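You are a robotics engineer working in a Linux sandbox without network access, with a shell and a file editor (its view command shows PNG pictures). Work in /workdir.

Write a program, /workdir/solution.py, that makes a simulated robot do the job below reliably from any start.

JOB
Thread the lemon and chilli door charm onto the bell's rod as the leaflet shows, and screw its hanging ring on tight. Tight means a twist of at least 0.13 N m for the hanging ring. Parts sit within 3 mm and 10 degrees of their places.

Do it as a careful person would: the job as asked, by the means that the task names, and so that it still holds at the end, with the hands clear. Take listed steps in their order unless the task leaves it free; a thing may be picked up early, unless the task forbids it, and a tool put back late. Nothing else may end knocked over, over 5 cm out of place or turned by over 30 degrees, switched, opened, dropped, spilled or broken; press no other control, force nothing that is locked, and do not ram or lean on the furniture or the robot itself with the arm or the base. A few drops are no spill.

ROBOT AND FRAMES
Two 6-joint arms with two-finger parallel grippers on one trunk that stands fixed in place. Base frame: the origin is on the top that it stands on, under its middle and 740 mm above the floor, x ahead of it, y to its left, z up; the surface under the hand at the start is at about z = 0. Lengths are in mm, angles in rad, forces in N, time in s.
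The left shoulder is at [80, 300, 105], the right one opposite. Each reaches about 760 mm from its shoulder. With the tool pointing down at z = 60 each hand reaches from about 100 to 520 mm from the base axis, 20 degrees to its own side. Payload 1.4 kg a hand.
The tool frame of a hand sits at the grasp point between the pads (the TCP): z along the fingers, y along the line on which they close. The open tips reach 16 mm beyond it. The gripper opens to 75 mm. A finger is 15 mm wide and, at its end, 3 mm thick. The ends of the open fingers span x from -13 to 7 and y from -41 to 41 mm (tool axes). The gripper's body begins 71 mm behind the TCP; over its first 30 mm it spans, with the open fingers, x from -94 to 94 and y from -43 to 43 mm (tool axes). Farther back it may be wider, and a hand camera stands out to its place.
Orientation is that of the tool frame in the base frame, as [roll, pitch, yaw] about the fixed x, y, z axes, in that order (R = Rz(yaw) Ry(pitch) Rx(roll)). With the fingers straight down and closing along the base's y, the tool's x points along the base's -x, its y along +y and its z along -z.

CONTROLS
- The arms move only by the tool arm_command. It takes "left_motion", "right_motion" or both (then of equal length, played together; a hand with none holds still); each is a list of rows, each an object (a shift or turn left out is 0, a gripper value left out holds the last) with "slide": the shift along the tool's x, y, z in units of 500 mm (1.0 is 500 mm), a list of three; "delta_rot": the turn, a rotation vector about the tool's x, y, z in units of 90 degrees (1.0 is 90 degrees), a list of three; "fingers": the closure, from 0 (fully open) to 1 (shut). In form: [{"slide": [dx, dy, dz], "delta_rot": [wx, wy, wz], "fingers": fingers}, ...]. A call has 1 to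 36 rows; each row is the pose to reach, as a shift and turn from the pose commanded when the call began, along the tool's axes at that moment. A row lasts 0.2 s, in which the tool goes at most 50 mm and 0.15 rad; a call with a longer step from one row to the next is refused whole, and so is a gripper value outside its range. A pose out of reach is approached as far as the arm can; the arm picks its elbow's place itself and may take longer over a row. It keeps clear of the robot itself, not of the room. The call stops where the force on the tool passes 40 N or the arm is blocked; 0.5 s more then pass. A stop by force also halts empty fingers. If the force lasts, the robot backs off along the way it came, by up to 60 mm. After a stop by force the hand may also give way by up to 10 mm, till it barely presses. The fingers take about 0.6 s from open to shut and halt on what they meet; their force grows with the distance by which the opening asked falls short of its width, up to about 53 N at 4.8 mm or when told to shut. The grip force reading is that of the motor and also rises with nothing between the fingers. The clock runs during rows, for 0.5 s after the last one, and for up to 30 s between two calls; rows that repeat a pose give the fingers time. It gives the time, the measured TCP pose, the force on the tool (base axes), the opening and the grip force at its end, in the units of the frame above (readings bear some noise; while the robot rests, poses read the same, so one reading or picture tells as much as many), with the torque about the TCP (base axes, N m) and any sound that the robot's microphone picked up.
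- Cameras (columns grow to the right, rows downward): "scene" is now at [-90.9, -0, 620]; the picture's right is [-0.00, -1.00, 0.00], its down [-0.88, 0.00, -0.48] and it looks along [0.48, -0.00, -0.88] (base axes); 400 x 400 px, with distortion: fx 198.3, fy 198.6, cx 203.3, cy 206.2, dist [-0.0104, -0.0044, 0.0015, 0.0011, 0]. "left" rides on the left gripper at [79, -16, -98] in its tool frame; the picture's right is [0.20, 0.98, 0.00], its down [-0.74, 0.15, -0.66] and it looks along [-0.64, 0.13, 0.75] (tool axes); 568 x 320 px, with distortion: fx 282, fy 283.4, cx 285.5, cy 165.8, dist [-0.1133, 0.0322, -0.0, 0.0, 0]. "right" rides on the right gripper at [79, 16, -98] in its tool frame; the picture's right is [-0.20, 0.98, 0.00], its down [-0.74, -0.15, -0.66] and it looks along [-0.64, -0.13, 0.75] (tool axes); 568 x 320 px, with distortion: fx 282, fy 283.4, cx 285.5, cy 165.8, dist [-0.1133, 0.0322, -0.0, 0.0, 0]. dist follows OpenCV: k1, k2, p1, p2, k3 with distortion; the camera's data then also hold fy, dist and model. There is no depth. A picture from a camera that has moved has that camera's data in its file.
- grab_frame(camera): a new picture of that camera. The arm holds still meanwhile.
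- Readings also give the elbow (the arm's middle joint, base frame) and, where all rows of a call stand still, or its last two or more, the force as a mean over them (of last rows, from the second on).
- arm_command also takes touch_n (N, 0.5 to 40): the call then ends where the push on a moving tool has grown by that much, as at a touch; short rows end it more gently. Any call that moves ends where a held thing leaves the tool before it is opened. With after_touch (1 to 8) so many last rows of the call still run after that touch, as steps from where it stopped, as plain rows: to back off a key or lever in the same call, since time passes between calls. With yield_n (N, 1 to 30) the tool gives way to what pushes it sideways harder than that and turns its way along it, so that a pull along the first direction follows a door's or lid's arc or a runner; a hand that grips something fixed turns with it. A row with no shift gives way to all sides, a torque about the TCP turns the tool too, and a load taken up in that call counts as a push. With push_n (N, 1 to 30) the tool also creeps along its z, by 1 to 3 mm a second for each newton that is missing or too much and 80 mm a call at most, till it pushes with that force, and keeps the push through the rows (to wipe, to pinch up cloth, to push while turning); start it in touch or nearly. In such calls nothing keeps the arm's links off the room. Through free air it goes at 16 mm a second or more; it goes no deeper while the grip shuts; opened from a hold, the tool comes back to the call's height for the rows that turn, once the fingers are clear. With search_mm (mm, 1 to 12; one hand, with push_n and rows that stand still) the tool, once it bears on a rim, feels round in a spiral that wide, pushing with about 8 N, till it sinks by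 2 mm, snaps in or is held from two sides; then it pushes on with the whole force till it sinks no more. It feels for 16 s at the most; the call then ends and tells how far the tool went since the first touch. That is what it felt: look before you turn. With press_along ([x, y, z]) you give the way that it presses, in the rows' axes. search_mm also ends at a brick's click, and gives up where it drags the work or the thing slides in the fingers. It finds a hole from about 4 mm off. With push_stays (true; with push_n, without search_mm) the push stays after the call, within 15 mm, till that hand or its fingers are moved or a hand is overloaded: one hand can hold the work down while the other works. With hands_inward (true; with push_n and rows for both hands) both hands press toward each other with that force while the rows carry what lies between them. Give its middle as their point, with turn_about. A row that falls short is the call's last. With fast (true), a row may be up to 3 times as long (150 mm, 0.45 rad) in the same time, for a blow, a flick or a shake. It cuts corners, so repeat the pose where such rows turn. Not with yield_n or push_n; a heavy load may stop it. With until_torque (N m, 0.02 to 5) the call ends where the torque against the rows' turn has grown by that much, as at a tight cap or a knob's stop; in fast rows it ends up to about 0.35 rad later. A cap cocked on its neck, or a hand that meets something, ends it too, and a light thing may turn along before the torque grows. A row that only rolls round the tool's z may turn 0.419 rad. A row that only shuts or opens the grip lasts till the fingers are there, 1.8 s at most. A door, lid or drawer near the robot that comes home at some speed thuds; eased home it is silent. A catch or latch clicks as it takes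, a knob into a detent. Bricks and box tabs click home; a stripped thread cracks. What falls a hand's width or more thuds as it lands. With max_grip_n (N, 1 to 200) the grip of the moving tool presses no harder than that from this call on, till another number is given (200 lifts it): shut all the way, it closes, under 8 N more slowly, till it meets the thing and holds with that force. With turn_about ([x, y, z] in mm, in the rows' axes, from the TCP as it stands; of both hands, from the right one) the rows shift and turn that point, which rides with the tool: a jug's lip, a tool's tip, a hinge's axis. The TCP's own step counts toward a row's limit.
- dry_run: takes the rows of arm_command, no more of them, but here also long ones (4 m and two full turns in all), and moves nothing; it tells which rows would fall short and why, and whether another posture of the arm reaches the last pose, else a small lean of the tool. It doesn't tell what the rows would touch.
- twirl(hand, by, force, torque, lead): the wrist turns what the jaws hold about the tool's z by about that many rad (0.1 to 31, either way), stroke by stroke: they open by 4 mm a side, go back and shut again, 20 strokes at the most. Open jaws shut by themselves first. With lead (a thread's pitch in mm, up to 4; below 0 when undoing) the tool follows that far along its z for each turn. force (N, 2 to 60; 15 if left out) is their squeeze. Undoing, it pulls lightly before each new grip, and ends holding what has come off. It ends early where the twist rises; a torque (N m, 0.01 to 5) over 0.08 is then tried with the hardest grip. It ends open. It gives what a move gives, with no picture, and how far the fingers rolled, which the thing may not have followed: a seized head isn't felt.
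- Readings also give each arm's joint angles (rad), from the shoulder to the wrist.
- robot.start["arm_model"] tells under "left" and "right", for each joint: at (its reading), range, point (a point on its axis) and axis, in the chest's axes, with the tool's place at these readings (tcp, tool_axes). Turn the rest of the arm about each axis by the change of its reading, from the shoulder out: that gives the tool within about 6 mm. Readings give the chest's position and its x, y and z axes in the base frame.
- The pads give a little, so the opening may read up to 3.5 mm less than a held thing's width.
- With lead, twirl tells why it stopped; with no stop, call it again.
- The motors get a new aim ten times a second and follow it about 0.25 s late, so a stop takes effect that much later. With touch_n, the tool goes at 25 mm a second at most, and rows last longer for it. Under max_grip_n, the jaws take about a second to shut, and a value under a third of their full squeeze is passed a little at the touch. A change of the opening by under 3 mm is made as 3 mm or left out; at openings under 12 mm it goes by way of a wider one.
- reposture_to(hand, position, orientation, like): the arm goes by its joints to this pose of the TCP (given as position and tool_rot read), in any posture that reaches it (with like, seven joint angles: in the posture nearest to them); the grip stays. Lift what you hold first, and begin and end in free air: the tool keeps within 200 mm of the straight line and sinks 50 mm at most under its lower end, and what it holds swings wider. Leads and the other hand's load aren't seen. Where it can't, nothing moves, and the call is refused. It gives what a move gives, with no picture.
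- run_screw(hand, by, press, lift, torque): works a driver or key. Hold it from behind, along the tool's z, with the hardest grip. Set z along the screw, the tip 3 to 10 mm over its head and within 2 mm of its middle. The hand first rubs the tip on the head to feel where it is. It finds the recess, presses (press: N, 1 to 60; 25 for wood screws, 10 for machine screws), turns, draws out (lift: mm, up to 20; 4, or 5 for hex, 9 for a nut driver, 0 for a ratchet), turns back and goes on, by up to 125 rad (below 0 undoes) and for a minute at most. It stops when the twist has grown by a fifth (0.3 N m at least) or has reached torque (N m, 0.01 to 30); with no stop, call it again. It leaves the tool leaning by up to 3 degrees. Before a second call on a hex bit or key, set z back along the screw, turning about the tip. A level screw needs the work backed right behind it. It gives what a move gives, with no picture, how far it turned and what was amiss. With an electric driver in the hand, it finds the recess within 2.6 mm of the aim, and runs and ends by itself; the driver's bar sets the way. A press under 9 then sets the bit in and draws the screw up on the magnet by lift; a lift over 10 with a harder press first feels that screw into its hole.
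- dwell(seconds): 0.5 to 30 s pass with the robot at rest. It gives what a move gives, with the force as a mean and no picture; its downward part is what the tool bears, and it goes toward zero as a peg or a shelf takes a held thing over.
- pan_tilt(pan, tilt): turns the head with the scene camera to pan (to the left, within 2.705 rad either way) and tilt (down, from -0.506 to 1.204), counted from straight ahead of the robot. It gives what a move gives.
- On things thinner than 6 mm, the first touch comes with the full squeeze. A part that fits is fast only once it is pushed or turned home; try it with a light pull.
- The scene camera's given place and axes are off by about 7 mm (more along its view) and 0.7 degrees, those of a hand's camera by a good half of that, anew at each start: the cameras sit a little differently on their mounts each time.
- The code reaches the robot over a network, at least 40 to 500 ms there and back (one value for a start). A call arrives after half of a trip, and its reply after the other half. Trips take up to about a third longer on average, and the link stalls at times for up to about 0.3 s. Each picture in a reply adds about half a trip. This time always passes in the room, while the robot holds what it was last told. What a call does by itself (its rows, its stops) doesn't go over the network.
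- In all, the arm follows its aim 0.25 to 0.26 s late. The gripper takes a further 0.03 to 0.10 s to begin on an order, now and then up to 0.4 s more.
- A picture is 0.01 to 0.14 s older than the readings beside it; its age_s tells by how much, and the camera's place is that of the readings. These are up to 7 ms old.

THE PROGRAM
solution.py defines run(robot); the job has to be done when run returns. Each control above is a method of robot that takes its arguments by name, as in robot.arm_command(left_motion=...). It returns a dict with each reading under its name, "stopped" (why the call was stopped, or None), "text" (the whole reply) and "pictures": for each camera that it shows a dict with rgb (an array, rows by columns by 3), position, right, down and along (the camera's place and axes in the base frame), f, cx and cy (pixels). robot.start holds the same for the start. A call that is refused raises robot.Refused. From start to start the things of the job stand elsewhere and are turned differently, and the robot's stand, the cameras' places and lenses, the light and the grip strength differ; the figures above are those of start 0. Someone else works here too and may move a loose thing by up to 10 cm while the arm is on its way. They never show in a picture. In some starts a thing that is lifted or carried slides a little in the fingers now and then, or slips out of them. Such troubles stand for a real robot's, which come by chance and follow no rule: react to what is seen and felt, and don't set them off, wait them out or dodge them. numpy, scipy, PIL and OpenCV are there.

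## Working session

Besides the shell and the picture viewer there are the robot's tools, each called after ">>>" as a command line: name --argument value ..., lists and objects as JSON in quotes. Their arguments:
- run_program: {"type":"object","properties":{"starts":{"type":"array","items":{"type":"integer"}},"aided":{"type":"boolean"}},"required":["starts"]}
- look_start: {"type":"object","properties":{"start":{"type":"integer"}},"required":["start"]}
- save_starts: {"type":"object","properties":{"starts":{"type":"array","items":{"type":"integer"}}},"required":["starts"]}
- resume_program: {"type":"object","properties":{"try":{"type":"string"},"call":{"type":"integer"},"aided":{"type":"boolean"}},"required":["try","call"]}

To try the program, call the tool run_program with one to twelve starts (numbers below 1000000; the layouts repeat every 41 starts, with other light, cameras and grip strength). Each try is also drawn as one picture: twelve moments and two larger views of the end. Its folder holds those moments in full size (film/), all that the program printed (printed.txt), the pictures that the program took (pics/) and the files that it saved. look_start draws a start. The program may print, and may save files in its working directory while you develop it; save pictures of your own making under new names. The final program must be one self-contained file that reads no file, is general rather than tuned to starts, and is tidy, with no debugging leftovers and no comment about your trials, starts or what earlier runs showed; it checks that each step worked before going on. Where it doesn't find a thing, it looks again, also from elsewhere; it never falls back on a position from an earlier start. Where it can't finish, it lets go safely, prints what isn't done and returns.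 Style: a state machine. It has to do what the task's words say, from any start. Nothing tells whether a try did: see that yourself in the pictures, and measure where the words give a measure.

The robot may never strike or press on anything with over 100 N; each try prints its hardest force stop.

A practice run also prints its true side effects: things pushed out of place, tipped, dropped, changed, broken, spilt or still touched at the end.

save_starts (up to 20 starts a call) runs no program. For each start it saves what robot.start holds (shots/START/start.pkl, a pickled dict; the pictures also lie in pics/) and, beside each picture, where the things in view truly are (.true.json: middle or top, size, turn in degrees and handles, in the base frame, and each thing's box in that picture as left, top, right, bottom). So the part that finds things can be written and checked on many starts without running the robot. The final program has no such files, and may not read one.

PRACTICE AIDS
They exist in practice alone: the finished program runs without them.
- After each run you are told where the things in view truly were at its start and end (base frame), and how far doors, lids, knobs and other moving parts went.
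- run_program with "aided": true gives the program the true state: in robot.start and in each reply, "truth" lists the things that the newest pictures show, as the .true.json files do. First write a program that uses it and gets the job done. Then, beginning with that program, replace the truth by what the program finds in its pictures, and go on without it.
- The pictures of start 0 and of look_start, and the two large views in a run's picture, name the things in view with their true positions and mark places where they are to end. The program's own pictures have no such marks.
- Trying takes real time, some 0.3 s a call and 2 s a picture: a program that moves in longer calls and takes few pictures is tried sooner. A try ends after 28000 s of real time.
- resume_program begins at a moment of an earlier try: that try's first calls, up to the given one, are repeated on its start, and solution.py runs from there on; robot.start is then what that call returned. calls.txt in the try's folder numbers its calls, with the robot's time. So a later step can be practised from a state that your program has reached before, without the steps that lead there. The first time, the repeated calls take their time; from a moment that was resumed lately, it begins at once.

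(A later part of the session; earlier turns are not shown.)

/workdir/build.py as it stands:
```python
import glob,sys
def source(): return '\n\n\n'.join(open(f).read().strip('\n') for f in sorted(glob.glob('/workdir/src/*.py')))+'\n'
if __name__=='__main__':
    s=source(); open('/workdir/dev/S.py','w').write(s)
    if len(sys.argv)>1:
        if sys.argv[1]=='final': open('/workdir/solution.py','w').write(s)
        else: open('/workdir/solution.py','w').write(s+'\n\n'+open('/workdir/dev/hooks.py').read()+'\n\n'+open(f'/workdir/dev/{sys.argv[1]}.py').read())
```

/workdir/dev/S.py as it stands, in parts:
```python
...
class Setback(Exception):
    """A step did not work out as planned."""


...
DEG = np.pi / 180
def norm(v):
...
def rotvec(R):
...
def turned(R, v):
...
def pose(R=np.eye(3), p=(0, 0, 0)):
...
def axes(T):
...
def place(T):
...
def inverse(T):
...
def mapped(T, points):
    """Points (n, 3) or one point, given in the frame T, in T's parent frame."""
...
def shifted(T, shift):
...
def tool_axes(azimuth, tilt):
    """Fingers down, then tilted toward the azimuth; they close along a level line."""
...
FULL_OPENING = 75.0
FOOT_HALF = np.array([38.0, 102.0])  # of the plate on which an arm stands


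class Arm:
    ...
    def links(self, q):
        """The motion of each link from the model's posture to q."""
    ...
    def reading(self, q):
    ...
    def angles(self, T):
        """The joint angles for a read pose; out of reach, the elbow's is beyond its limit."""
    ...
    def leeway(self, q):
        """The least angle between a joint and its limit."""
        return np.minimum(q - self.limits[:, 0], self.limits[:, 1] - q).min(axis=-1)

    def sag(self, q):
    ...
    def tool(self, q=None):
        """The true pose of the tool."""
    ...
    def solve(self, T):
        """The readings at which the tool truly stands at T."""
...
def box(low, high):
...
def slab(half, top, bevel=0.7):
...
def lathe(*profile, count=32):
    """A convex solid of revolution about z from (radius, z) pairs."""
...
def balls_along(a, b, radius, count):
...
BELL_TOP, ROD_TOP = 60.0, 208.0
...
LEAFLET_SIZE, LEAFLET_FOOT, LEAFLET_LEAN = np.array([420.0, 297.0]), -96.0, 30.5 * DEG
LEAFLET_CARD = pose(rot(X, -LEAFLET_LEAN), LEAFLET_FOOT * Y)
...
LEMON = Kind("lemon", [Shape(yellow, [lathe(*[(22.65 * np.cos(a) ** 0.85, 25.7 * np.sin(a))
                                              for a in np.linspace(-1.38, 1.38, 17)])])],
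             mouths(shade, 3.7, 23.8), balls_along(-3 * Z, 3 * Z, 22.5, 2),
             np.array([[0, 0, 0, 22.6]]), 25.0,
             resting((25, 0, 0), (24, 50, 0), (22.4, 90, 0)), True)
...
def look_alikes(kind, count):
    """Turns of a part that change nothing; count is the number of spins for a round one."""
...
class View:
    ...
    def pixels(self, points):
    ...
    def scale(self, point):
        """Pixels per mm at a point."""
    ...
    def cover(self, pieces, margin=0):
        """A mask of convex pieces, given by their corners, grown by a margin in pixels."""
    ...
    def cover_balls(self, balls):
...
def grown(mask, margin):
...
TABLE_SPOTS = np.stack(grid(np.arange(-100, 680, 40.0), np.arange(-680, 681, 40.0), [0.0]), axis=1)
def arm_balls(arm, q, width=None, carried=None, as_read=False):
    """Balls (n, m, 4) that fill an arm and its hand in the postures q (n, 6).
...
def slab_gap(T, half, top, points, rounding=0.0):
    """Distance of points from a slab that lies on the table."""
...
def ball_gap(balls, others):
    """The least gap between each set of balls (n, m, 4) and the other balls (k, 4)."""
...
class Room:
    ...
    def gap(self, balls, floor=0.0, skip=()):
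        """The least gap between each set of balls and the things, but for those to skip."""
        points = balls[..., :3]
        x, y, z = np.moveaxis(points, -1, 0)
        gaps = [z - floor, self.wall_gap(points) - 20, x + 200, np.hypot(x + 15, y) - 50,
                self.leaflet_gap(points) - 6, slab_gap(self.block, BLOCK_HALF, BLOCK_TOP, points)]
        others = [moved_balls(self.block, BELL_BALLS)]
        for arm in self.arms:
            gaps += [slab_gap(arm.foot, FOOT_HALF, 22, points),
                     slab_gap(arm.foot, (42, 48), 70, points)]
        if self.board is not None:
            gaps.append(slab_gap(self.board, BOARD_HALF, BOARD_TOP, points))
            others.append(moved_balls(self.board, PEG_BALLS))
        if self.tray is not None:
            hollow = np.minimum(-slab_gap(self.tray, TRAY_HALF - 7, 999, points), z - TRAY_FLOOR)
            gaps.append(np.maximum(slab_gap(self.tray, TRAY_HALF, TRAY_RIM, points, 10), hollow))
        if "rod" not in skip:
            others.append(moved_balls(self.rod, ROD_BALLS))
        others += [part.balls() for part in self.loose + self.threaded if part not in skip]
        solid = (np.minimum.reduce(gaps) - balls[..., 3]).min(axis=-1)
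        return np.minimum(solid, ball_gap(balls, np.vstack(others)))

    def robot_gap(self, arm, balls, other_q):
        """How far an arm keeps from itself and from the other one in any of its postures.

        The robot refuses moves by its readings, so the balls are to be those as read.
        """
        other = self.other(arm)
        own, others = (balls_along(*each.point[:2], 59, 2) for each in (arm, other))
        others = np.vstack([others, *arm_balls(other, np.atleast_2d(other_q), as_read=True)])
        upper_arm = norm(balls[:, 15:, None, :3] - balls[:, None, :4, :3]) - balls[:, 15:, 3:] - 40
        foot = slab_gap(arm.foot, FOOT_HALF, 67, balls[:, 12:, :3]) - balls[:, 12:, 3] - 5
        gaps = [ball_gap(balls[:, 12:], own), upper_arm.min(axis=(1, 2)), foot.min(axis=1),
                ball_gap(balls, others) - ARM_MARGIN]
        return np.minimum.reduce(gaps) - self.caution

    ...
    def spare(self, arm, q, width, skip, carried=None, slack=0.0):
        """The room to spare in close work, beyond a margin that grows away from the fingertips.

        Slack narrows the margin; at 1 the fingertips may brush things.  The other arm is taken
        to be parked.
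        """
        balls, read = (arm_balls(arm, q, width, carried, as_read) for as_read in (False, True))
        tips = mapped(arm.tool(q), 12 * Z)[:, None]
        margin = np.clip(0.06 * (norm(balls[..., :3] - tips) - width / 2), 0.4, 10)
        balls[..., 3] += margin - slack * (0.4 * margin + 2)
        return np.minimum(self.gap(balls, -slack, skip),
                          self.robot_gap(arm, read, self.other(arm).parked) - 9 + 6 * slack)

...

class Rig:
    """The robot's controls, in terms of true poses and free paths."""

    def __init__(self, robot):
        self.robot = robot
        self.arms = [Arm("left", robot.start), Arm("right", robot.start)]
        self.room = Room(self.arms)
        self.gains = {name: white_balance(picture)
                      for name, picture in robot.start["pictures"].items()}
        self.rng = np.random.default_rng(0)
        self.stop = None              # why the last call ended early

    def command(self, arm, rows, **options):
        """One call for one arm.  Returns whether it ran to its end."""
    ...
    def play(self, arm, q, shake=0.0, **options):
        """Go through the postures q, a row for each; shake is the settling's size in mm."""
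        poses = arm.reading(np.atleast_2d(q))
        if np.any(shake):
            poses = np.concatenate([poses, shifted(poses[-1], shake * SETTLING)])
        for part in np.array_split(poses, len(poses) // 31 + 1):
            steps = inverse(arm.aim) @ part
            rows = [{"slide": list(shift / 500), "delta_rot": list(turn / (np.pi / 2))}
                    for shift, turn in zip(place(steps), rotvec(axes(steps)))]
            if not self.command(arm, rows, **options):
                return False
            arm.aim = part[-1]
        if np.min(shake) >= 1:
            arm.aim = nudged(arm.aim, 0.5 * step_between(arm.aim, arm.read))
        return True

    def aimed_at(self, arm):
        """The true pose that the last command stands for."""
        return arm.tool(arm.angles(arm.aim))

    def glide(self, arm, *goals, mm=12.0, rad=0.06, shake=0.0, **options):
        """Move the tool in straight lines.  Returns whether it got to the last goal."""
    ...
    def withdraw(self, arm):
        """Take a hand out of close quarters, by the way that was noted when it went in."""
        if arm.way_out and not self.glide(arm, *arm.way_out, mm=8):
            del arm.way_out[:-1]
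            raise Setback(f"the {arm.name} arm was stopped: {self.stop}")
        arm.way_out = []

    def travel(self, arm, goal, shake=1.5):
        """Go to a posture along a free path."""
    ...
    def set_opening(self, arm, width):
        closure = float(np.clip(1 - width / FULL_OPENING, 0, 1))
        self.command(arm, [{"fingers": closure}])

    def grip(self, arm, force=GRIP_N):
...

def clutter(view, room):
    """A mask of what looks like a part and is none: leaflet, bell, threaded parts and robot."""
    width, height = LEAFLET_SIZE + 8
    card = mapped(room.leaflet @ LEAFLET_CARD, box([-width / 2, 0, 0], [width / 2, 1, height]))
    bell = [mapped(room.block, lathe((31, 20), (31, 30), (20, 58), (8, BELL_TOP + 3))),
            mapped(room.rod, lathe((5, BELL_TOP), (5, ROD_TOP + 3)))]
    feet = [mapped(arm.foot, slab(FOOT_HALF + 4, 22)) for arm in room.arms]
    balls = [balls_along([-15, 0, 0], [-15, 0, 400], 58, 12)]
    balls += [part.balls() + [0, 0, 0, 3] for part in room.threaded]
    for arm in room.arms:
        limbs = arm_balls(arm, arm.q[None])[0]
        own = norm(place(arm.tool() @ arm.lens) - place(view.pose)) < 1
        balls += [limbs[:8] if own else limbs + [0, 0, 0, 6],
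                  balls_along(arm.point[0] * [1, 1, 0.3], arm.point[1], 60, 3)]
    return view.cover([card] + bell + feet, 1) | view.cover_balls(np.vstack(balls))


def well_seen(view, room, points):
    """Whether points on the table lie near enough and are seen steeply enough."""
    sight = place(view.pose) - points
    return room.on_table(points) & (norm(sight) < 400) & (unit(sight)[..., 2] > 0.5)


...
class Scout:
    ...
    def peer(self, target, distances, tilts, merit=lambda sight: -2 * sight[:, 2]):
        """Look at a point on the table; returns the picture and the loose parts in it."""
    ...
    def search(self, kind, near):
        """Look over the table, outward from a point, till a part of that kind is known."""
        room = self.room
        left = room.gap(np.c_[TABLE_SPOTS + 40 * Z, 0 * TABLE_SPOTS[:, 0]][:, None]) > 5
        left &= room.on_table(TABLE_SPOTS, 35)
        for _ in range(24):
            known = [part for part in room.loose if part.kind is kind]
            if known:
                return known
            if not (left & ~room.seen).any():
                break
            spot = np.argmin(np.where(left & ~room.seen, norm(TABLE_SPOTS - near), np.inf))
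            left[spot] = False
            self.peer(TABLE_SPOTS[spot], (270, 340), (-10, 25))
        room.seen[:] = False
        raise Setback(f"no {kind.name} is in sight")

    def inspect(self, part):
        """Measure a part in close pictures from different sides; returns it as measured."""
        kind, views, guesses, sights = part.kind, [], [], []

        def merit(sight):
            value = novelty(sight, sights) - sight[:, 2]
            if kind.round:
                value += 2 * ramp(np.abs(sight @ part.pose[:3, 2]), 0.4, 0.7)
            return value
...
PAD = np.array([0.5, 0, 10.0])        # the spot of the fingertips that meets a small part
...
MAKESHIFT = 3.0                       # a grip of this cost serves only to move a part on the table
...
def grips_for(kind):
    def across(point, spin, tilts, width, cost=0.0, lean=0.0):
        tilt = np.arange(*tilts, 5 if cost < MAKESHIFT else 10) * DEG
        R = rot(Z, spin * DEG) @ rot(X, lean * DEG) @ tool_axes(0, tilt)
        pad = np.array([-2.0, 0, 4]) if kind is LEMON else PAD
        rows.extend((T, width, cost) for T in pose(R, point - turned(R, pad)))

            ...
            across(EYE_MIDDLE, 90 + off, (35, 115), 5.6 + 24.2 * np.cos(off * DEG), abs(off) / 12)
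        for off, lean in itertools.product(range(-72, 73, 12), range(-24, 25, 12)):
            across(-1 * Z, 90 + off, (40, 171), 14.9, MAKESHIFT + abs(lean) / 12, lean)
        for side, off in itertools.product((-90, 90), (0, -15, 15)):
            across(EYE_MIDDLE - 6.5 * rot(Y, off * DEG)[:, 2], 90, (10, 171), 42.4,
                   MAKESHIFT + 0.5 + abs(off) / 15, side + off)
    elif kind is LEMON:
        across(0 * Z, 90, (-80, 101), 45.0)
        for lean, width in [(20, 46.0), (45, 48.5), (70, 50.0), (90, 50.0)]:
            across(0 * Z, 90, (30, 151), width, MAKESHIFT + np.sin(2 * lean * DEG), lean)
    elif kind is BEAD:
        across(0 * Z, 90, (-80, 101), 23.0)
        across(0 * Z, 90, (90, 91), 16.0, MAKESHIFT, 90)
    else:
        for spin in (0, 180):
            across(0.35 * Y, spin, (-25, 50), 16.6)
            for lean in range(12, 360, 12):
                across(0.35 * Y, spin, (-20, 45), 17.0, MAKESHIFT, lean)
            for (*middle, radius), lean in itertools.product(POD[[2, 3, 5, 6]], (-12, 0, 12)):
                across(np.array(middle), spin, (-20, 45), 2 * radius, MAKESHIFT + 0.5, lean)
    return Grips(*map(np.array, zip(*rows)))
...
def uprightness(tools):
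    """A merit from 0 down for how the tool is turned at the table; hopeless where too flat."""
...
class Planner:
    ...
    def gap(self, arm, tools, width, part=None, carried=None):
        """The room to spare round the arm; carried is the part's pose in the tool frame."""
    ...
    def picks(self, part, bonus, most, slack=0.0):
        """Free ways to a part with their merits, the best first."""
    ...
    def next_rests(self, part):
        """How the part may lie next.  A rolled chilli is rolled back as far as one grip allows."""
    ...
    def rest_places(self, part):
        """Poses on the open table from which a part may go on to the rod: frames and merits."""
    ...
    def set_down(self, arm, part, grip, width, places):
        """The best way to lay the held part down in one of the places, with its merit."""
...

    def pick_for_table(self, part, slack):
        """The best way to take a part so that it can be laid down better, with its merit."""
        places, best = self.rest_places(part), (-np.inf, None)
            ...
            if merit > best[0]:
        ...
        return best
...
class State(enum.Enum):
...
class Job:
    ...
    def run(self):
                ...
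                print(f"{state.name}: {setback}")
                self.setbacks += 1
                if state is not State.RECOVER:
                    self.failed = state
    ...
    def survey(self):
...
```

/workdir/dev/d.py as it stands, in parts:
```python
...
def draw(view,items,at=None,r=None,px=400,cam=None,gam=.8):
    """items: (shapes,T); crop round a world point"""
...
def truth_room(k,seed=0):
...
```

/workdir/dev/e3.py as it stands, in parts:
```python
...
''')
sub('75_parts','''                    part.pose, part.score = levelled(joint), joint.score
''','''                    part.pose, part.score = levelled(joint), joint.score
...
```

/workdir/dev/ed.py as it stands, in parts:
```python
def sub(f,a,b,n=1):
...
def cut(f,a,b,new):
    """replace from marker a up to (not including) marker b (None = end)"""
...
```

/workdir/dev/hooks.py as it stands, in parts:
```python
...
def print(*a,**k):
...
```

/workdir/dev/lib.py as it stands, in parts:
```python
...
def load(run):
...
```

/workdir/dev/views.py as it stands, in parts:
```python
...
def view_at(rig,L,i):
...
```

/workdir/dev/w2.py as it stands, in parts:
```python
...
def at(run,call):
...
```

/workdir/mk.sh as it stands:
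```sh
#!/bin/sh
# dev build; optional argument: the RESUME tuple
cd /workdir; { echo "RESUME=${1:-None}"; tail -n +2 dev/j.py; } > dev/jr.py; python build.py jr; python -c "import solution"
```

```bash
cd /workdir && grep -rhoE "[^.;(]{0,100}would meet[^.;)]{0,100}" runs/*/dev.txt runs/*/printed.txt runs/*/calls.txt 2>/dev/null | sort | uniq -c | sort -rn | head -20
```

```text
      1 row 27: the arm would meet the robot's body
      1 row 26: the arm would meet the robot's body
```

```bash
cd /workdir/dev && cat > w9.py <<'E'
from d import *
import collections,re,pickle
out=[]
for f in sorted(glob.glob('/workdir/runs/03[0-9]_*/log.pkl')):
    L=pickle.load(open(f,'rb'))
    for i,(n,k,x) in enumerate(L['log'],1):
        for a,b in x.items():
            if 'out of reach' in a or (a=='stopped' and b): print(f.split('/')[-2],i,a[:5],str(b)[:170], np.round(x[('left' if 'left_motion' in k else 'right')+'_joint angles'],2))
E
python w9.py | cut -c1-270 | awk '{k=$1; c[k]++; if(c[k]<=3) print}'
```

```text
030_start60 133 stopp stopped in row 15 (right hand): the held thing left the tool; the commanded pose is now the measured one [ 1.23 -0.1   0.    1.7   0.8   2.04  0.44]
030_start60 147 stopp stopped in row 18 (right hand): the held thing left the tool; the commanded pose is now the measured one [1.31 0.03 0.   1.53 1.02 2.27 0.8 ]
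030_start60 174 stopp stopped in row 2 (right hand): the held thing left the tool; the commanded pose is now the measured one [1.31 0.05 0.   1.51 1.03 2.26 0.81]
032_start123 18 left  row 12 (row 12: the arm would meet the robot's body; short by 11.0 mm and 0.07 rad) [ 1.47 -0.67  0.    2.37  0.96  1.87  0.09]
032_start123 321 left  row 7 (row 7: the arm would meet the other arm; short by 4.0 mm and 0.017 rad) [ 1.09 -0.41  0.    2.19  0.94  2.22  0.35]
032_start123 322 left  row 1 (row 1: the arm would meet the other arm; short by 23.0 mm and 0.105 rad) [ 1.09 -0.42  0.    2.19  0.93  2.22  0.35]
032_start126 15 left  row 4 (row 4: the arm would meet the robot's body; short by 6.0 mm and 0.035 rad) [ 1.33 -0.8   0.    2.53  0.87  1.88  0.38]
032_start126 455 left  row 8 (row 8: the arm would meet the robot's body; short by 4.0 mm and 0.0 rad) [ 0.35 -0.26  0.    2.39  0.9   1.59 -0.03]
032_start129 376 left  row 11 (row 11: the arm would meet the other arm; short by 15.0 mm and 0.07 rad) [ 0.68 -0.52  0.    2.08  1.34  2.18  0.72]
032_start129 377 left  row 1 (row 1: the arm would meet the other arm; short by 13.0 mm and 0.07 rad) [ 0.68 -0.52  0.    2.08  1.34  2.18  0.71]
032_start129 378 left  row 1 (row 1: the arm would meet the other arm; short by 13.0 mm and 0.07 rad) [ 0.68 -0.52  0.    2.08  1.34  2.18  0.71]
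032_start151 244 left  row 13 (row 13: the arm would meet the other arm; short by 15.0 mm and 0.052 rad) [ 0.64 -0.33  0.    1.92  1.27  1.77  0.55]
032_start151 249 left  row 1 (row 1: the arm would meet the other arm; short by 17.0 mm and 0.087 rad) [ 0.64 -0.33  0.    1.92  1.27  1.77  0.56]
032_start151 455 left  row 13 (row 13: the arm would meet the other arm; short by 9.0 mm and 0.087 rad) [ 1.01 -0.3   0.    2.01  1.42  2.34  0.83]
033_start0 2 right row 8 (row 8: joint 4 at its end (1 is at the shoulder); short by 10.0 mm and 0.017 rad) [-0.2  -0.02  0.    1.23  1.53  1.64  0.16]
033_start0 4 right row 15 (row 15: joint 4 at its end (1 is at the shoulder); short by 18.0 mm and 0.105 rad) [ 0.19  0.01  0.    1.18  1.53  1.56 -0.01]
033_start0 5 right row 4 (row 4: joint 4 at its end (1 is at the shoulder); short by 23.0 mm and 0.087 rad) [ 0.35  0.14  0.    1.03  1.53  1.52 -0.08]
035_start164 16 left  row 10 (row 10: the arm would meet the robot's body; short by 8.0 mm and 0.052 rad) [ 1.58 -0.85  0.    2.45  0.95  1.9   0.31]
035_start185 46 right row 16 (row 16: the arm would meet the other arm; short by 19.0 mm and 0.0 rad) [1.31 0.86 0.   0.71 1.26 1.68 1.93]
035_start185 72 right row 17 (row 17: the arm would meet the other arm; short by 20.0 mm and 0.017 rad) [1.29 0.75 0.   0.99 1.01 1.51 1.91]
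035_start185 94 right row 16 (row 16: the arm would meet the other arm; short by 20.0 mm and 0.017 rad) [1.3  0.81 0.   0.84 1.16 1.66 1.92]
035_start187 55 right row 9 (row 9: the arm would meet the other arm; short by 6.0 mm and 0.0 rad) [1.26 0.91 0.   0.91 0.94 1.69 1.76]
035_start195 18 left  row 13 (row 13: the arm would meet the robot's body; short by 12.0 mm and 0.105 rad) [ 1.36 -0.76  0.    2.42  0.98  1.92  0.28]
036_start208 53 left  row 9 (row 9: the arm would meet the robot's body; short by 8.0 mm and 0.0 rad) [ 1.26 -0.51  0.    2.6   0.94  1.   -1.25]
036_start208 410 left  row 6 (row 6: the arm would meet the robot's body; short by 11.0 mm and 0.0 rad) [ 0.13 -0.31  0.    2.35  1.    1.59 -0.01]
036_start208 411 left  row 1 (row 1: the arm would meet the robot's body; short by 7.0 mm and 0.0 rad) [ 0.13 -0.31  0.    2.35  1.    1.59 -0.01]
036_start223 207 stopp stopped in row 6 (right hand): the held thing left the tool; the commanded pose is now the measured one [-0.13 -0.34  0.    2.41  1.2   1.47  0.81]
036_start223 315 right row 6 (row 6: the arm would meet the robot's body; short by 3.0 mm and 0.0 rad) [-0.84 -0.4   0.    2.42  0.86  1.6   0.03]
036_start223 316 right row 1 (row 1: the arm would meet the robot's body; short by 4.0 mm and 0.0 rad) [-0.84 -0.4   0.    2.42  0.86  1.6   0.03]
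036_start228 106 stopp stopped in row 1 (left hand): the held thing left the tool; the commanded pose is now the measured one [ 0.29 -0.28  0.    2.16  1.22  2.16  1.57]
036_start228 328 stopp stopped in row 9 (left hand): the held thing left the tool; the commanded pose is now the measured one [ 1.48 -0.26  0.    2.25  0.93  2.04  1.17]
036_start228 483 stopp stopped in row 1 (left hand): the held thing left the tool; the commanded pose is now the measured one [ 0.19 -1.11  0.    2.75 -0.22  0.93  0.09]
036_start233 415 stopp stopped in row 9 (right hand): the held thing left the tool; the commanded pose is now the measured one [1.36 0.38 0.   1.52 1.09 1.59 0.09]
038_start247 334 stopp stopped in row 3 (left hand): the held thing left the tool; the commanded pose is now the measured one [0.34 0.08 0.   2.12 1.   1.54 0.27]
038_start249 143 stopp stopped in row 9 (left hand): the held thing left the tool; the commanded pose is now the measured one [ 1.31 -0.27  0.    2.18  1.44  2.11  1.81]
038_start251 330 left  row 2 (row 2: the arm can't take that pose from this posture; short by 5.0 mm and 0.035 rad) [ 1.45 -1.13  0.    2.02  1.08  2.24  0.43]
038_start254 874 right row 15 (row 15: the arm would meet the other arm; short by 13.0 mm and 0.035 rad) [ 1.45  0.64  0.    0.75  1.44  1.47 -0.61]
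038_start255 80 stopp stopped in row 10 (left hand): the held thing left the tool; the commanded pose is now the measured one [ 0.25 -0.14  0.    2.07  0.99  2.05  1.16]
038_start258 341 stopp stopped in row 6 (right hand): the held thing left the tool; the commanded pose is now the measured one [ 0.85  0.76  0.    1.09  1.25  0.95 -1.6 ]
```

```bash
cd /workdir/dev && cat > x.py <<'E'
import pickle,re
rig=job.rig; arm=rig.arms[0]; R=rig.robot
job.survey()
rig.travel(arm,arm.solve(pose(tool_axes(10*DEG,-25*DEG),[230,330,90])))
out=[]
def probe(poses):
    steps=inverse(arm.aim)@poses
    rows=[{"slide": list(s/500), "delta_rot": list(t/(np.pi/2))} for s,t in zip(place(steps),rotvec(axes(steps)))]
    r=R.dry_run(left_motion=rows); return {k:v for k,v in r.items() if k not in('pictures','truth')}
for w in (55,0):
  rig.set_opening(arm,w)
  for P in ([124,315,25],[110,370,12],[110,240,12]):
    for az in (-60,-40,-20,0,20,40,60,80):
      for t in (-15,-30,-45,-60):
        Rt=tool_axes(az*DEG,t*DEG); T=pose(Rt,np.array(P)-turned(Rt,[-2,0,8.]))
        poses=shifted(T,np.arange(70,-35,-3)[:,None]*X)
        if arm.leeway(arm.angles(poses[:24])).min()<0.02: continue
        out.append((w,P,az,t,poses,probe(poses)))
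print(len(out),out[0][-1],out[5][-1])
pickle.dump(out,open('probe.pkl','wb'))
job.survey=lambda:State.DONE
E
cd .. && ./mk.sh
```

```text
(no output)
```

>>> run_program --starts '[8]'

```text
start 8: the program ran to its end; ended at 50 s after 189 calls; force stops 0; side effects: none; picture: runs/040_start8/film.png
truly, at the start (base frame, mm): coal bead middle [231.0, 367.0, 10.0], turned -93.0 degrees; resin chilli middle [194.0, -180.0, 11.0], turned -71.0 degrees; resin chilli middle [319.0, -151.0, 11.0], turned -82.0 degrees; resin chilli middle [233.0, -174.0, 11.0], turned 99.0 degrees; resin chilli middle [278.0, -161.0, 11.0], turned -73.0 degrees; resin chilli middle [358.0, -145.0, 11.0], turned 107.0 degrees; hanging ring middle [265.0, 246.0, 16.0], turned -35.0 degrees; lemon board middle [265.0, 242.0, 12.0], turned -98.0 degrees; chilli tray middle [276.0, -163.0, 6.0], turned -77.0 degrees; charm leaflet middle [542.0, 46.0, 133.0], turned -90.0 degrees; bell rod middle [236.0, 40.0, 114.0], turned -90.0 degrees; threading block middle [236.0, 40.0, 14.0], turned -90.0 degrees
truly, at the end (base frame, mm): coal bead middle [231.0, 367.0, 10.0], turned -93.0 degrees; resin chilli middle [194.0, -180.0, 11.0], turned -71.0 degrees; resin chilli middle [319.0, -151.0, 11.0], turned -82.0 degrees; resin chilli middle [233.0, -174.0, 11.0], turned 99.0 degrees; resin chilli middle [278.0, -161.0, 11.0], turned -73.0 degrees; resin chilli middle [358.0, -145.0, 11.0], turned 107.0 degrees; hanging ring middle [265.0, 246.0, 16.0], turned -35.0 degrees; lemon board middle [265.0, 242.0, 12.0], turned -98.0 degrees; bell rod middle [236.0, 40.0, 114.0], turned -90.0 degrees; threading block middle [236.0, 40.0, 14.0], turned -90.0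 degrees; chilli tray middle [276.0, -163.0, 6.0], turned -77.0 degrees; charm leaflet middle [542.0, 46.0, 133.0], turned -90.0 degrees
calls 189 t 33.2 real 97 cpu 4
```

```bash
cd /workdir && cut -c1-1800 runs/040_start8/dev.txt
```

```text
    8 #4 survey [8s cpu 2] 
182 {'stopped': None, 'text': "left hand would fall short: row 12, 13, 14, 15, 16, 17, 18, 19, 20, 21, 22, 23, 24, 25, 26, 27, 28, 29, 30, 31, 32, 33, 34, 35 (row 12: the arm would meet the robot's body; short by 4.0 mm and 0.0 rad; no clear posture reaches the last pose from here)", 'left hand would fall short': "row 12, 13, 14, 15, 16, 17, 18, 19, 20, 21, 22, 23, 24, 25, 26, 27, 28, 29, 30, 31, 32, 33, 34, 35 (row 12: the arm would meet the robot's body; short by 4.0 mm and 0.0 rad; no clear posture reaches the last pose from here)"} {'stopped': None, 'text': "left hand would fall short: row 13, 14, 15, 16, 17, 18, 19, 20, 21, 22, 23, 24, 25, 26, 27, 28, 29, 30, 31, 32, 33, 34, 35 (row 13: the arm would meet the robot's body; short by 5.0 mm and 0.0 rad; no clear posture reaches the last pose from here)", 'left hand would fall short': "row 13, 14, 15, 16, 17, 18, 19, 20, 21, 22, 23, 24, 25, 26, 27, 28, 29, 30, 31, 32, 33, 34, 35 (row 13: the arm would meet the robot's body; short by 5.0 mm and 0.0 rad; no clear posture reaches the last pose from here)"}
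calls 189 t 33.2 real 97 cpu 4
```

```bash
cd /workdir/dev && rm x.py && cat > w10.py <<'E'
from d import *
import re
rig=truth_room(8); room=rig.room; arm=room.arms[0]
O=pickle.load(open('../runs/040_start8/probe.pkl','rb')); D=[]
for w,P,az,t,poses,r in O:
    m=re.search(r'\(row (\d+): (.*?); short by ([\d.]+)',r['text'])
    if not m: print(w,P,az,t,'free'); continue
    i=int(m.group(1))-1; q=arm.angles(poses[max(i-1,0)])[None]; B=arm_balls(arm,q,w,as_read=True)
    own=balls_along(*arm.point[:2],59,2); up=(norm(B[:,15:,None,:3]-B[:,None,:4,:3])-B[:,15:,3:]-40).min()
    f=(slab_gap(arm.foot,FOOT_HALF,67,B[:,12:,:3])-B[:,12:,3])
    D.append((w,P,az,t,i,q[0],m.group(2)))
    if w==55 and P[0]==124 or (az in(-40,0,40) and t==-30): print(w,P[1],az,t,'last ok dx',70-3*(i-1),m.group(2)[-12:],np.round([ball_gap(B[:,12:],own)[0],up,f.min()]))
pickle.dump(D,open('probe.pkl','wb'))
q=np.array([1.45,-1.133,2.016,1.084,2.244,0.429]); print((mapped(arm.links(q)[4],arm.wrist)-arm.point[0]))
E
python w10.py
```

```text
55 315 -60 -15 last ok dx 40 robot's body [-12.  29.  27.]
55 315 -60 -30 last ok dx 28 robot's body [-7.  7. 21.]
55 315 -60 -45 last ok dx 25 robot's body [ 6. -2. 19.]
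55 315 -60 -60 last ok dx 19 robot's body [ 3. -6. 14.]
55 315 -40 -15 last ok dx 49 robot's body [-0. 14. 48.]
55 315 -40 -30 last ok dx 37 robot's body [ 9.  1. 35.]
55 315 -40 -45 last ok dx 19 robot's body [ 8. -9. 17.]
55 315 -40 -60 last ok dx 4 robot's body [ -5. -10.   2.]
55 315 -20 -15 last ok dx 64 robot's body [-1.  7. 70.]
55 315 -20 -30 last ok dx 34 robot's body [ 7. -8. 39.]
55 315 -20 -45 last ok dx 13 robot's body [  9. -11.  18.]
55 315 0 -15 last ok dx 67 robot's body [ 1.  7. 81.]
55 315 0 -30 last ok dx 34 robot's body [10. -6. 48.]
55 315 0 -45 last ok dx 10 robot's body [15. -9. 24.]
55 315 20 -15 last ok dx 43 robot's body [-6.  5. 49.]
55 315 20 -30 last ok dx 22 robot's body [ 7. -4. 27.]
55 315 20 -45 last ok dx 1 robot's body [10. -8.  6.]
55 315 40 -15 last ok dx 10 robot's body [-9.  3.  9.]
55 315 40 -30 last ok dx 1 robot's body [-0. -5. -1.]
55 315 40 -45 last ok dx -11 robot's body [ -5. -10. -13.]
55 315 40 -60 last ok dx -8 robot's body [-5.  2. -9.]
55 315 60 -15 last ok dx 19 robot's body [-9. 29.  7.]
55 315 60 -30 last ok dx 4 robot's body [-5. 10. -3.]
55 315 60 -45 last ok dx 1 robot's body [-5.  6. -5.]
55 315 60 -60 last ok dx 4 robot's body [-4. 13. -1.]
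55 315 80 -15 last ok dx 43 robot's body [-10.  62.  20.]
55 315 80 -30 last ok dx 25 robot's body [-5. 39.  2.]
55 315 80 -45 last ok dx 16 robot's body [-1. 24. -8.]
55 315 80 -60 last ok dx 19 robot's body [ 3. 24. -4.]
55 370 -40 -30 last ok dx 19 robot's body [-13.  24.   3.]
55 370 0 -30 last ok dx 31 robot's body [ 8.  4. 31.]
55 370 40 -30 last ok dx 22 robot's body [ 6. -1.  6.]
55 240 -40 -30 last ok dx 31 robot's body [10. -0. 15.]
55 240 0 -30 last ok dx -11 robot's body [ -8.  20. -11.]
55 240 40 -30 last ok dx 22 robot's body [-12.  50.   6.]
0 315 -40 -30 last ok dx 37 robot's body [ 9.  1. 53.]
0 315 0 -30 last ok dx 34 robot's body [10. -6. 48.]
0 315 40 -30 last ok dx 1 robot's body [-0. -5. 17.]
0 370 -40 -30 last ok dx 4 robot's body [-21.  21.   6.]
0 370 0 -30 last ok dx 31 robot's body [ 8.  4. 31.]
0 370 40 -30 last ok dx 22 robot's body [ 6. -1. 24.]
0 240 -40 -30 last ok dx 31 robot's body [10. -0. 33.]
0 240 0 -30 last ok dx -8 robot's body [-0. 20. -8.]
0 240 40 -30 last ok dx 10 robot's body [-18.  45.  12.]
[ -0.    -0.33 326.14]
```

```bash
cd /workdir/dev && cat > w7.py <<'E'
from w2 import *
from views import view_at
run='038_start254'; rig,L=at(run,76); room=rig.room; arm=rig.arms[0]
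P=np.array([80,300,35.]); ims=[]
def wire(im,v,lo,hi,col,o,k):
    c=mapped(arm.foot,box(lo,hi))
    for i in range(8):
        for b in (1,2,4):
            if not i&b:
                u=(v.pixels(np.linspace(c[i],c[i|b],8))-o+.5)*k-.5; cv2.polylines(im,[np.rint(u).astype(np.int32)],False,col,1,cv2.LINE_AA)
for i in (53,57,45,85,30,43):
    v=view_at(rig,L,i); v.hidden[:]=0; im=draw(v,[],P,120,480,gam=.5); rr=120*v.scale(P); k=480/(2*rr); o=v.pixels(P)-rr
    wire(im,v,[-36,-100,0],[36,100,10],(255,0,0),o,k); wire(im,v,[-33,-33,10],[33,33,67],(0,200,0),o,k); ims.append(im)
cv2.imwrite('v.png',np.vstack([np.hstack(ims[i:i+3]) for i in range(0,len(ims),3)])[...,::-1])
E
python w7.py
```

```text
(no output)
```

View /workdir/dev/v.png

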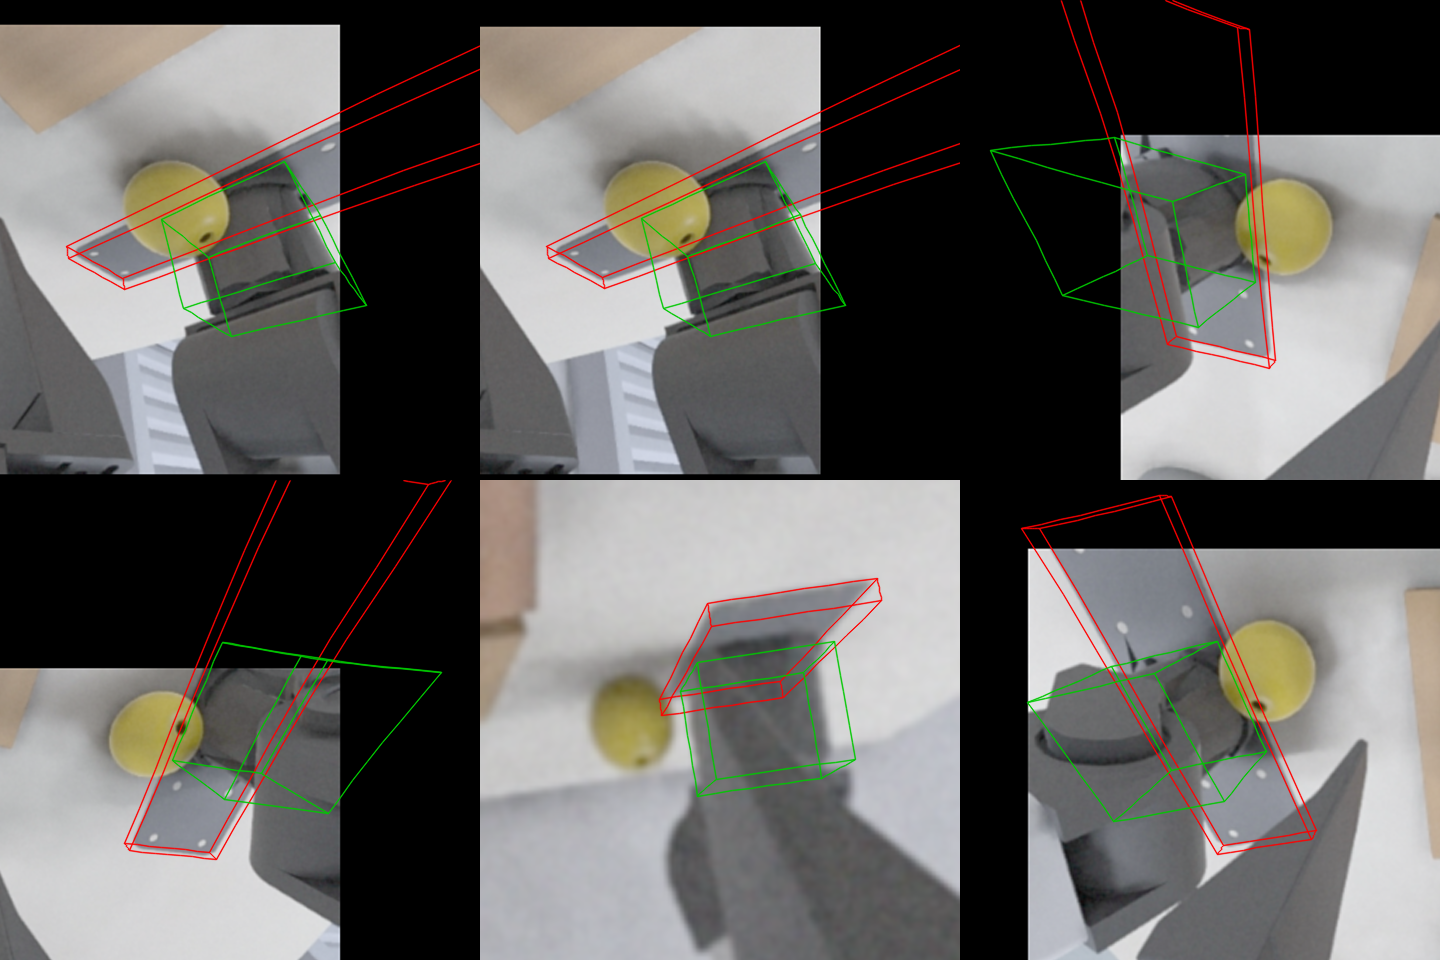

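```bash
cd /workdir && cp -r src src_bak8 && cd dev && cat ed.py && python - <<'E'
from ed import *
sub('00_head','''    """A step did not work out as planned."""
''','''    """A step did not work out as planned.  The weight tells how much that counts."""

    def __init__(self, what, weight=1):
        super().__init__(what)
        self.weight = weight
''')
sub('20_arm','''FOOT_HALF = np.array([38.0, 102.0])  # of the plate on which an arm stands
''','''FOOT_HALF, FOOT_TOP = np.array([38.0, 102.0]), 8.0     # of the plate on which an arm stands
COLUMN_RADIUS, COLUMN_TOP = 36.0, 67.0                 # of the column on that plate
''')
sub('20_arm','''        """The least angle between a joint and its limit."""
        return np.minimum(q - self.limits[:, 0], self.limits[:, 1] - q).min(axis=-1)
''','''        """The least angle between a joint and its limit; the wrist keeps off the first axis."""
        limbs = np.diff([*self.point[:4], self.wrist], axis=0)
        pitch = np.cumsum((q - self.zero)[..., :4] * [0, 1, 1, 1], axis=-1)
        outward = np.cos(pitch) @ limbs[:, 0] + np.sin(pitch) @ limbs[:, 2]
        joints = np.minimum(q - self.limits[:, 0], self.limits[:, 1] - q).min(axis=-1)
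        return np.minimum(joints, (outward - 25) / 150)
''')
sub('50_room','''            gaps += [slab_gap(arm.foot, FOOT_HALF, 22, points),
                     slab_gap(arm.foot, (42, 48), 70, points)]
''','''            gaps += [slab_gap(arm.foot, FOOT_HALF, FOOT_TOP, points),
                     slab_gap(arm.foot, [COLUMN_RADIUS] * 2, COLUMN_TOP, points, 30)]
''')
sub('50_room','''        foot = slab_gap(arm.foot, FOOT_HALF, 67, balls[:, 12:, :3]) - balls[:, 12:, 3] - 5
''','''        foot = slab_gap(arm.foot, FOOT_HALF, COLUMN_TOP, balls[:, 12:, :3]) - balls[:, 12:, 3] - 5
''')
sub('50_room','''        Slack narrows the margin; at 1 the fingertips may brush things.  The other arm is taken
        to be parked.
        """''','''        Slack narrows the margin; at 1 the fingertips may brush things, and from 1.3 on it only
        lets the hand nearer to the robot itself.  The other arm is taken to be parked.
        """''')
sub('50_room','''        balls[..., 3] += margin - slack * (0.4 * margin + 2)
        return np.minimum(self.gap(balls, -slack, skip),
''','''        brush = min(slack, 1.3)
        balls[..., 3] += margin - brush * (0.4 * margin + 2)
        return np.minimum(self.gap(balls, -brush, skip),
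''')
sub('60_rig','''

class Rig:
''','''

def rows_to(arm, poses, **more):
    """The rows of a command that leads through read poses."""
    steps = inverse(arm.aim) @ poses
    return [{"slide": list(shift / 500), "delta_rot": list(turn / (np.pi / 2)), **more}
            for shift, turn in zip(place(steps), rotvec(axes(steps)))]


def closure(width):
    return float(np.clip(1 - width / FULL_OPENING, 0, 1))


class Rig:
''')
sub('60_rig','''            steps = inverse(arm.aim) @ part
            rows = [{"slide": list(shift / 500), "delta_rot": list(turn / (np.pi / 2))}
                    for shift, turn in zip(place(steps), rotvec(axes(steps)))]
            if not self.command(arm, rows, **options):
''','''            if not self.command(arm, rows_to(arm, part), **options):
''')
sub('60_rig','''    def aimed_at(self, arm):
''','''    def permits(self, arm, way, width):
        """Ask the robot whether it would let the hand come to the end of a way."""
        q = arm.solve(np.array(way))
        poses = arm.reading(np.vstack([np.linspace(arm.q, q[0], 8)[1:-1], q]))
        rows = rows_to(arm, poses, fingers=closure(width))
        try:
            reply = self.robot.dry_run(**{arm.name + "_motion": rows})
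        except self.robot.Refused:
            return False
        return f" {len(rows)} (" not in reply.get(f"{arm.name} hand would fall short", "")

    def aimed_at(self, arm):
''')
sub('60_rig','''        if arm.way_out and not self.glide(arm, *arm.way_out, mm=8):
            del arm.way_out[:-1]
            raise Setback(f"the {arm.name} arm was stopped: {self.stop}")
        arm.way_out = []
''','''        way, arm.way_out, before = arm.way_out, [], arm.read
        if way and not self.glide(arm, *way, mm=8):
            if len(way) > 1 or arm.load or norm(place(arm.read - before)) > 2:
                arm.way_out = way[-1:]
            raise Setback(f"the {arm.name} arm was stopped: {self.stop}")
''')
sub('60_rig','''        closure = float(np.clip(1 - width / FULL_OPENING, 0, 1))
        self.command(arm, [{"fingers": closure}])
''','''        self.command(arm, [{"fingers": closure(width)}])
''')
cut('75_parts','def clutter(','def well_seen(','''def robot_cover(view, room):
    """A mask of the robot.  It has no colour, so what is coloured stands in front of it."""
    feet, balls = [], [balls_along([-15, 0, 0], [-15, 0, 400], 58, 12)]
    for arm in room.arms:
        limbs = arm_balls(arm, arm.q[None])[0]
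        own = norm(place(arm.tool() @ arm.lens) - place(view.pose)) < 1
        shoulder = mapped(arm.links(arm.q)[0], arm.point[1])
        balls += [limbs[:8] if own else limbs + [0, 0, 0, 6], [[*shoulder, 54]]]
        feet += [mapped(arm.foot, slab(FOOT_HALF + 2, FOOT_TOP)),
                 mapped(arm.foot, lathe((COLUMN_RADIUS + 4, 0), (COLUMN_RADIUS + 10, COLUMN_TOP)))]
    coloured = np.any([colour(view.image) > 0.5 for colour in (yellow, brass, red, green)], axis=0)
    in_front = grown(grown(coloured.astype(np.uint8), -1), 6)
    return (view.cover(feet, 1) | view.cover_balls(np.vstack(balls))) & ~in_front


def clutter(view, room):
    """A mask of what looks like a part and is none: leaflet, bell, threaded parts and robot."""
    width, height = LEAFLET_SIZE + 8
    card = mapped(room.leaflet @ LEAFLET_CARD, box([-width / 2, 0, 0], [width / 2, 1, height]))
    bell = [mapped(room.block, lathe((31, 20), (31, 30), (20, 58), (8, BELL_TOP + 3))),
            mapped(room.rod, lathe((5, BELL_TOP), (5, ROD_TOP + 3)))]
    mask = view.cover([card] + bell, 1) | robot_cover(view, room)
    for part in room.threaded:
        mask |= view.cover_balls(part.balls() + [0, 0, 0, 3])
    return mask


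''')
cut('75_parts','        for _ in range(24):\n            known','    def inspect(self, part)','''        while not any(part.kind is kind for part in room.loose):
            left &= ~room.seen
            if not left.any():
                room.seen[:] = False
                raise Setback(f"no {kind.name} is in sight", weight=7)
            spot = TABLE_SPOTS[left][np.argmin(norm(TABLE_SPOTS[left] - near))]
            left &= norm(TABLE_SPOTS - spot) > 45
            self.peer(spot, (270, 340), (-10, 25))
        return [part for part in room.loose if part.kind is kind]

''')
sub('80_plan','''        pad = np.array([-2.0, 0, 4]) if kind is LEMON else PAD
        rows.extend''','''        rows.extend''')
sub('80_plan','''    def across(point, spin, tilts, width, cost=0.0, lean=0.0):
''','''    deep = np.array([-2.0, 0, 4]) if kind is LEMON else PAD

    def across(point, spin, tilts, width, cost=0.0, lean=0.0, pad=deep):
''')
sub('80_plan','''        for lean, width in [(20, 46.0), (45, 48.5), (70, 50.0), (90, 50.0)]:
            across(0 * Z, 90, (30, 151), width, MAKESHIFT + np.sin(2 * lean * DEG), lean)
''','''        for lean, width in [(20, 46.0), (45, 48.5), (70, 50.0), (90, 50.0)]:
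            across(0 * Z, 90, (30, 151), width, MAKESHIFT + np.sin(2 * lean * DEG), lean)
        for lean, width in [(0, 45.0), (-20, 46.0), (20, 46.0)]:
            across(0 * Z, 90, (-80, 101), width, MAKESHIFT + 1.5, lean, PAD)
''')
cut('80_plan','    def pick_for_table(',None,'''    def pick_for_table(self, part, slack, permits):
        """The best way to take a part so that it can be laid down better; None if there is none.

        The robot is asked whether it permits the way.
        """
        places, options = self.rest_places(part), []
        rests = (self.next_rests(part)[:, None] @ look_alikes(self.kind, 2)).reshape(-1, 1, 4, 4)
        at_rest = uprightness(rests @ self.grips.tool).max(axis=0, initial=-8)
        for merit, reach in self.picks(part, dict.fromkeys(self.room.arms, at_rest), 40, slack):
            grip = inverse(reach.frame) @ reach.way[-1]
            merit += max(self.set_down(reach.arm, part, grip, reach.width, places)[0], -25)
            options.append((merit, reach))
        options.sort(key=lambda option: -option[0])
        return next((reach for _, reach in options if permits(reach)), None)
''')
sub('90_job','''                self.setbacks += 1
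                if state is not''','''                self.setbacks += setback.weight
                if state is not''')
E
```

```text
def sub(f,a,b,n=1):
    f='/workdir/src/'+f.replace('.py','')+'.py'; s=open(f).read(); assert s.count(a)>=1,(f,a); assert n!=1 or s.count(a)==1,(f,a,s.count(a)); open(f,'w').write(s.replace(a,b))
def cut(f,a,b,new):
    """replace from marker a up to (not including) marker b (None = end)"""
    f='/workdir/src/'+f.replace('.py','')+'.py'; s=open(f).read(); assert s.count(a)==1,(f,a,s.count(a)); i=s.index(a); j=len(s) if b is None else s.index(b,i+1); open(f,'w').write(s[:i]+new+s[j:])
```

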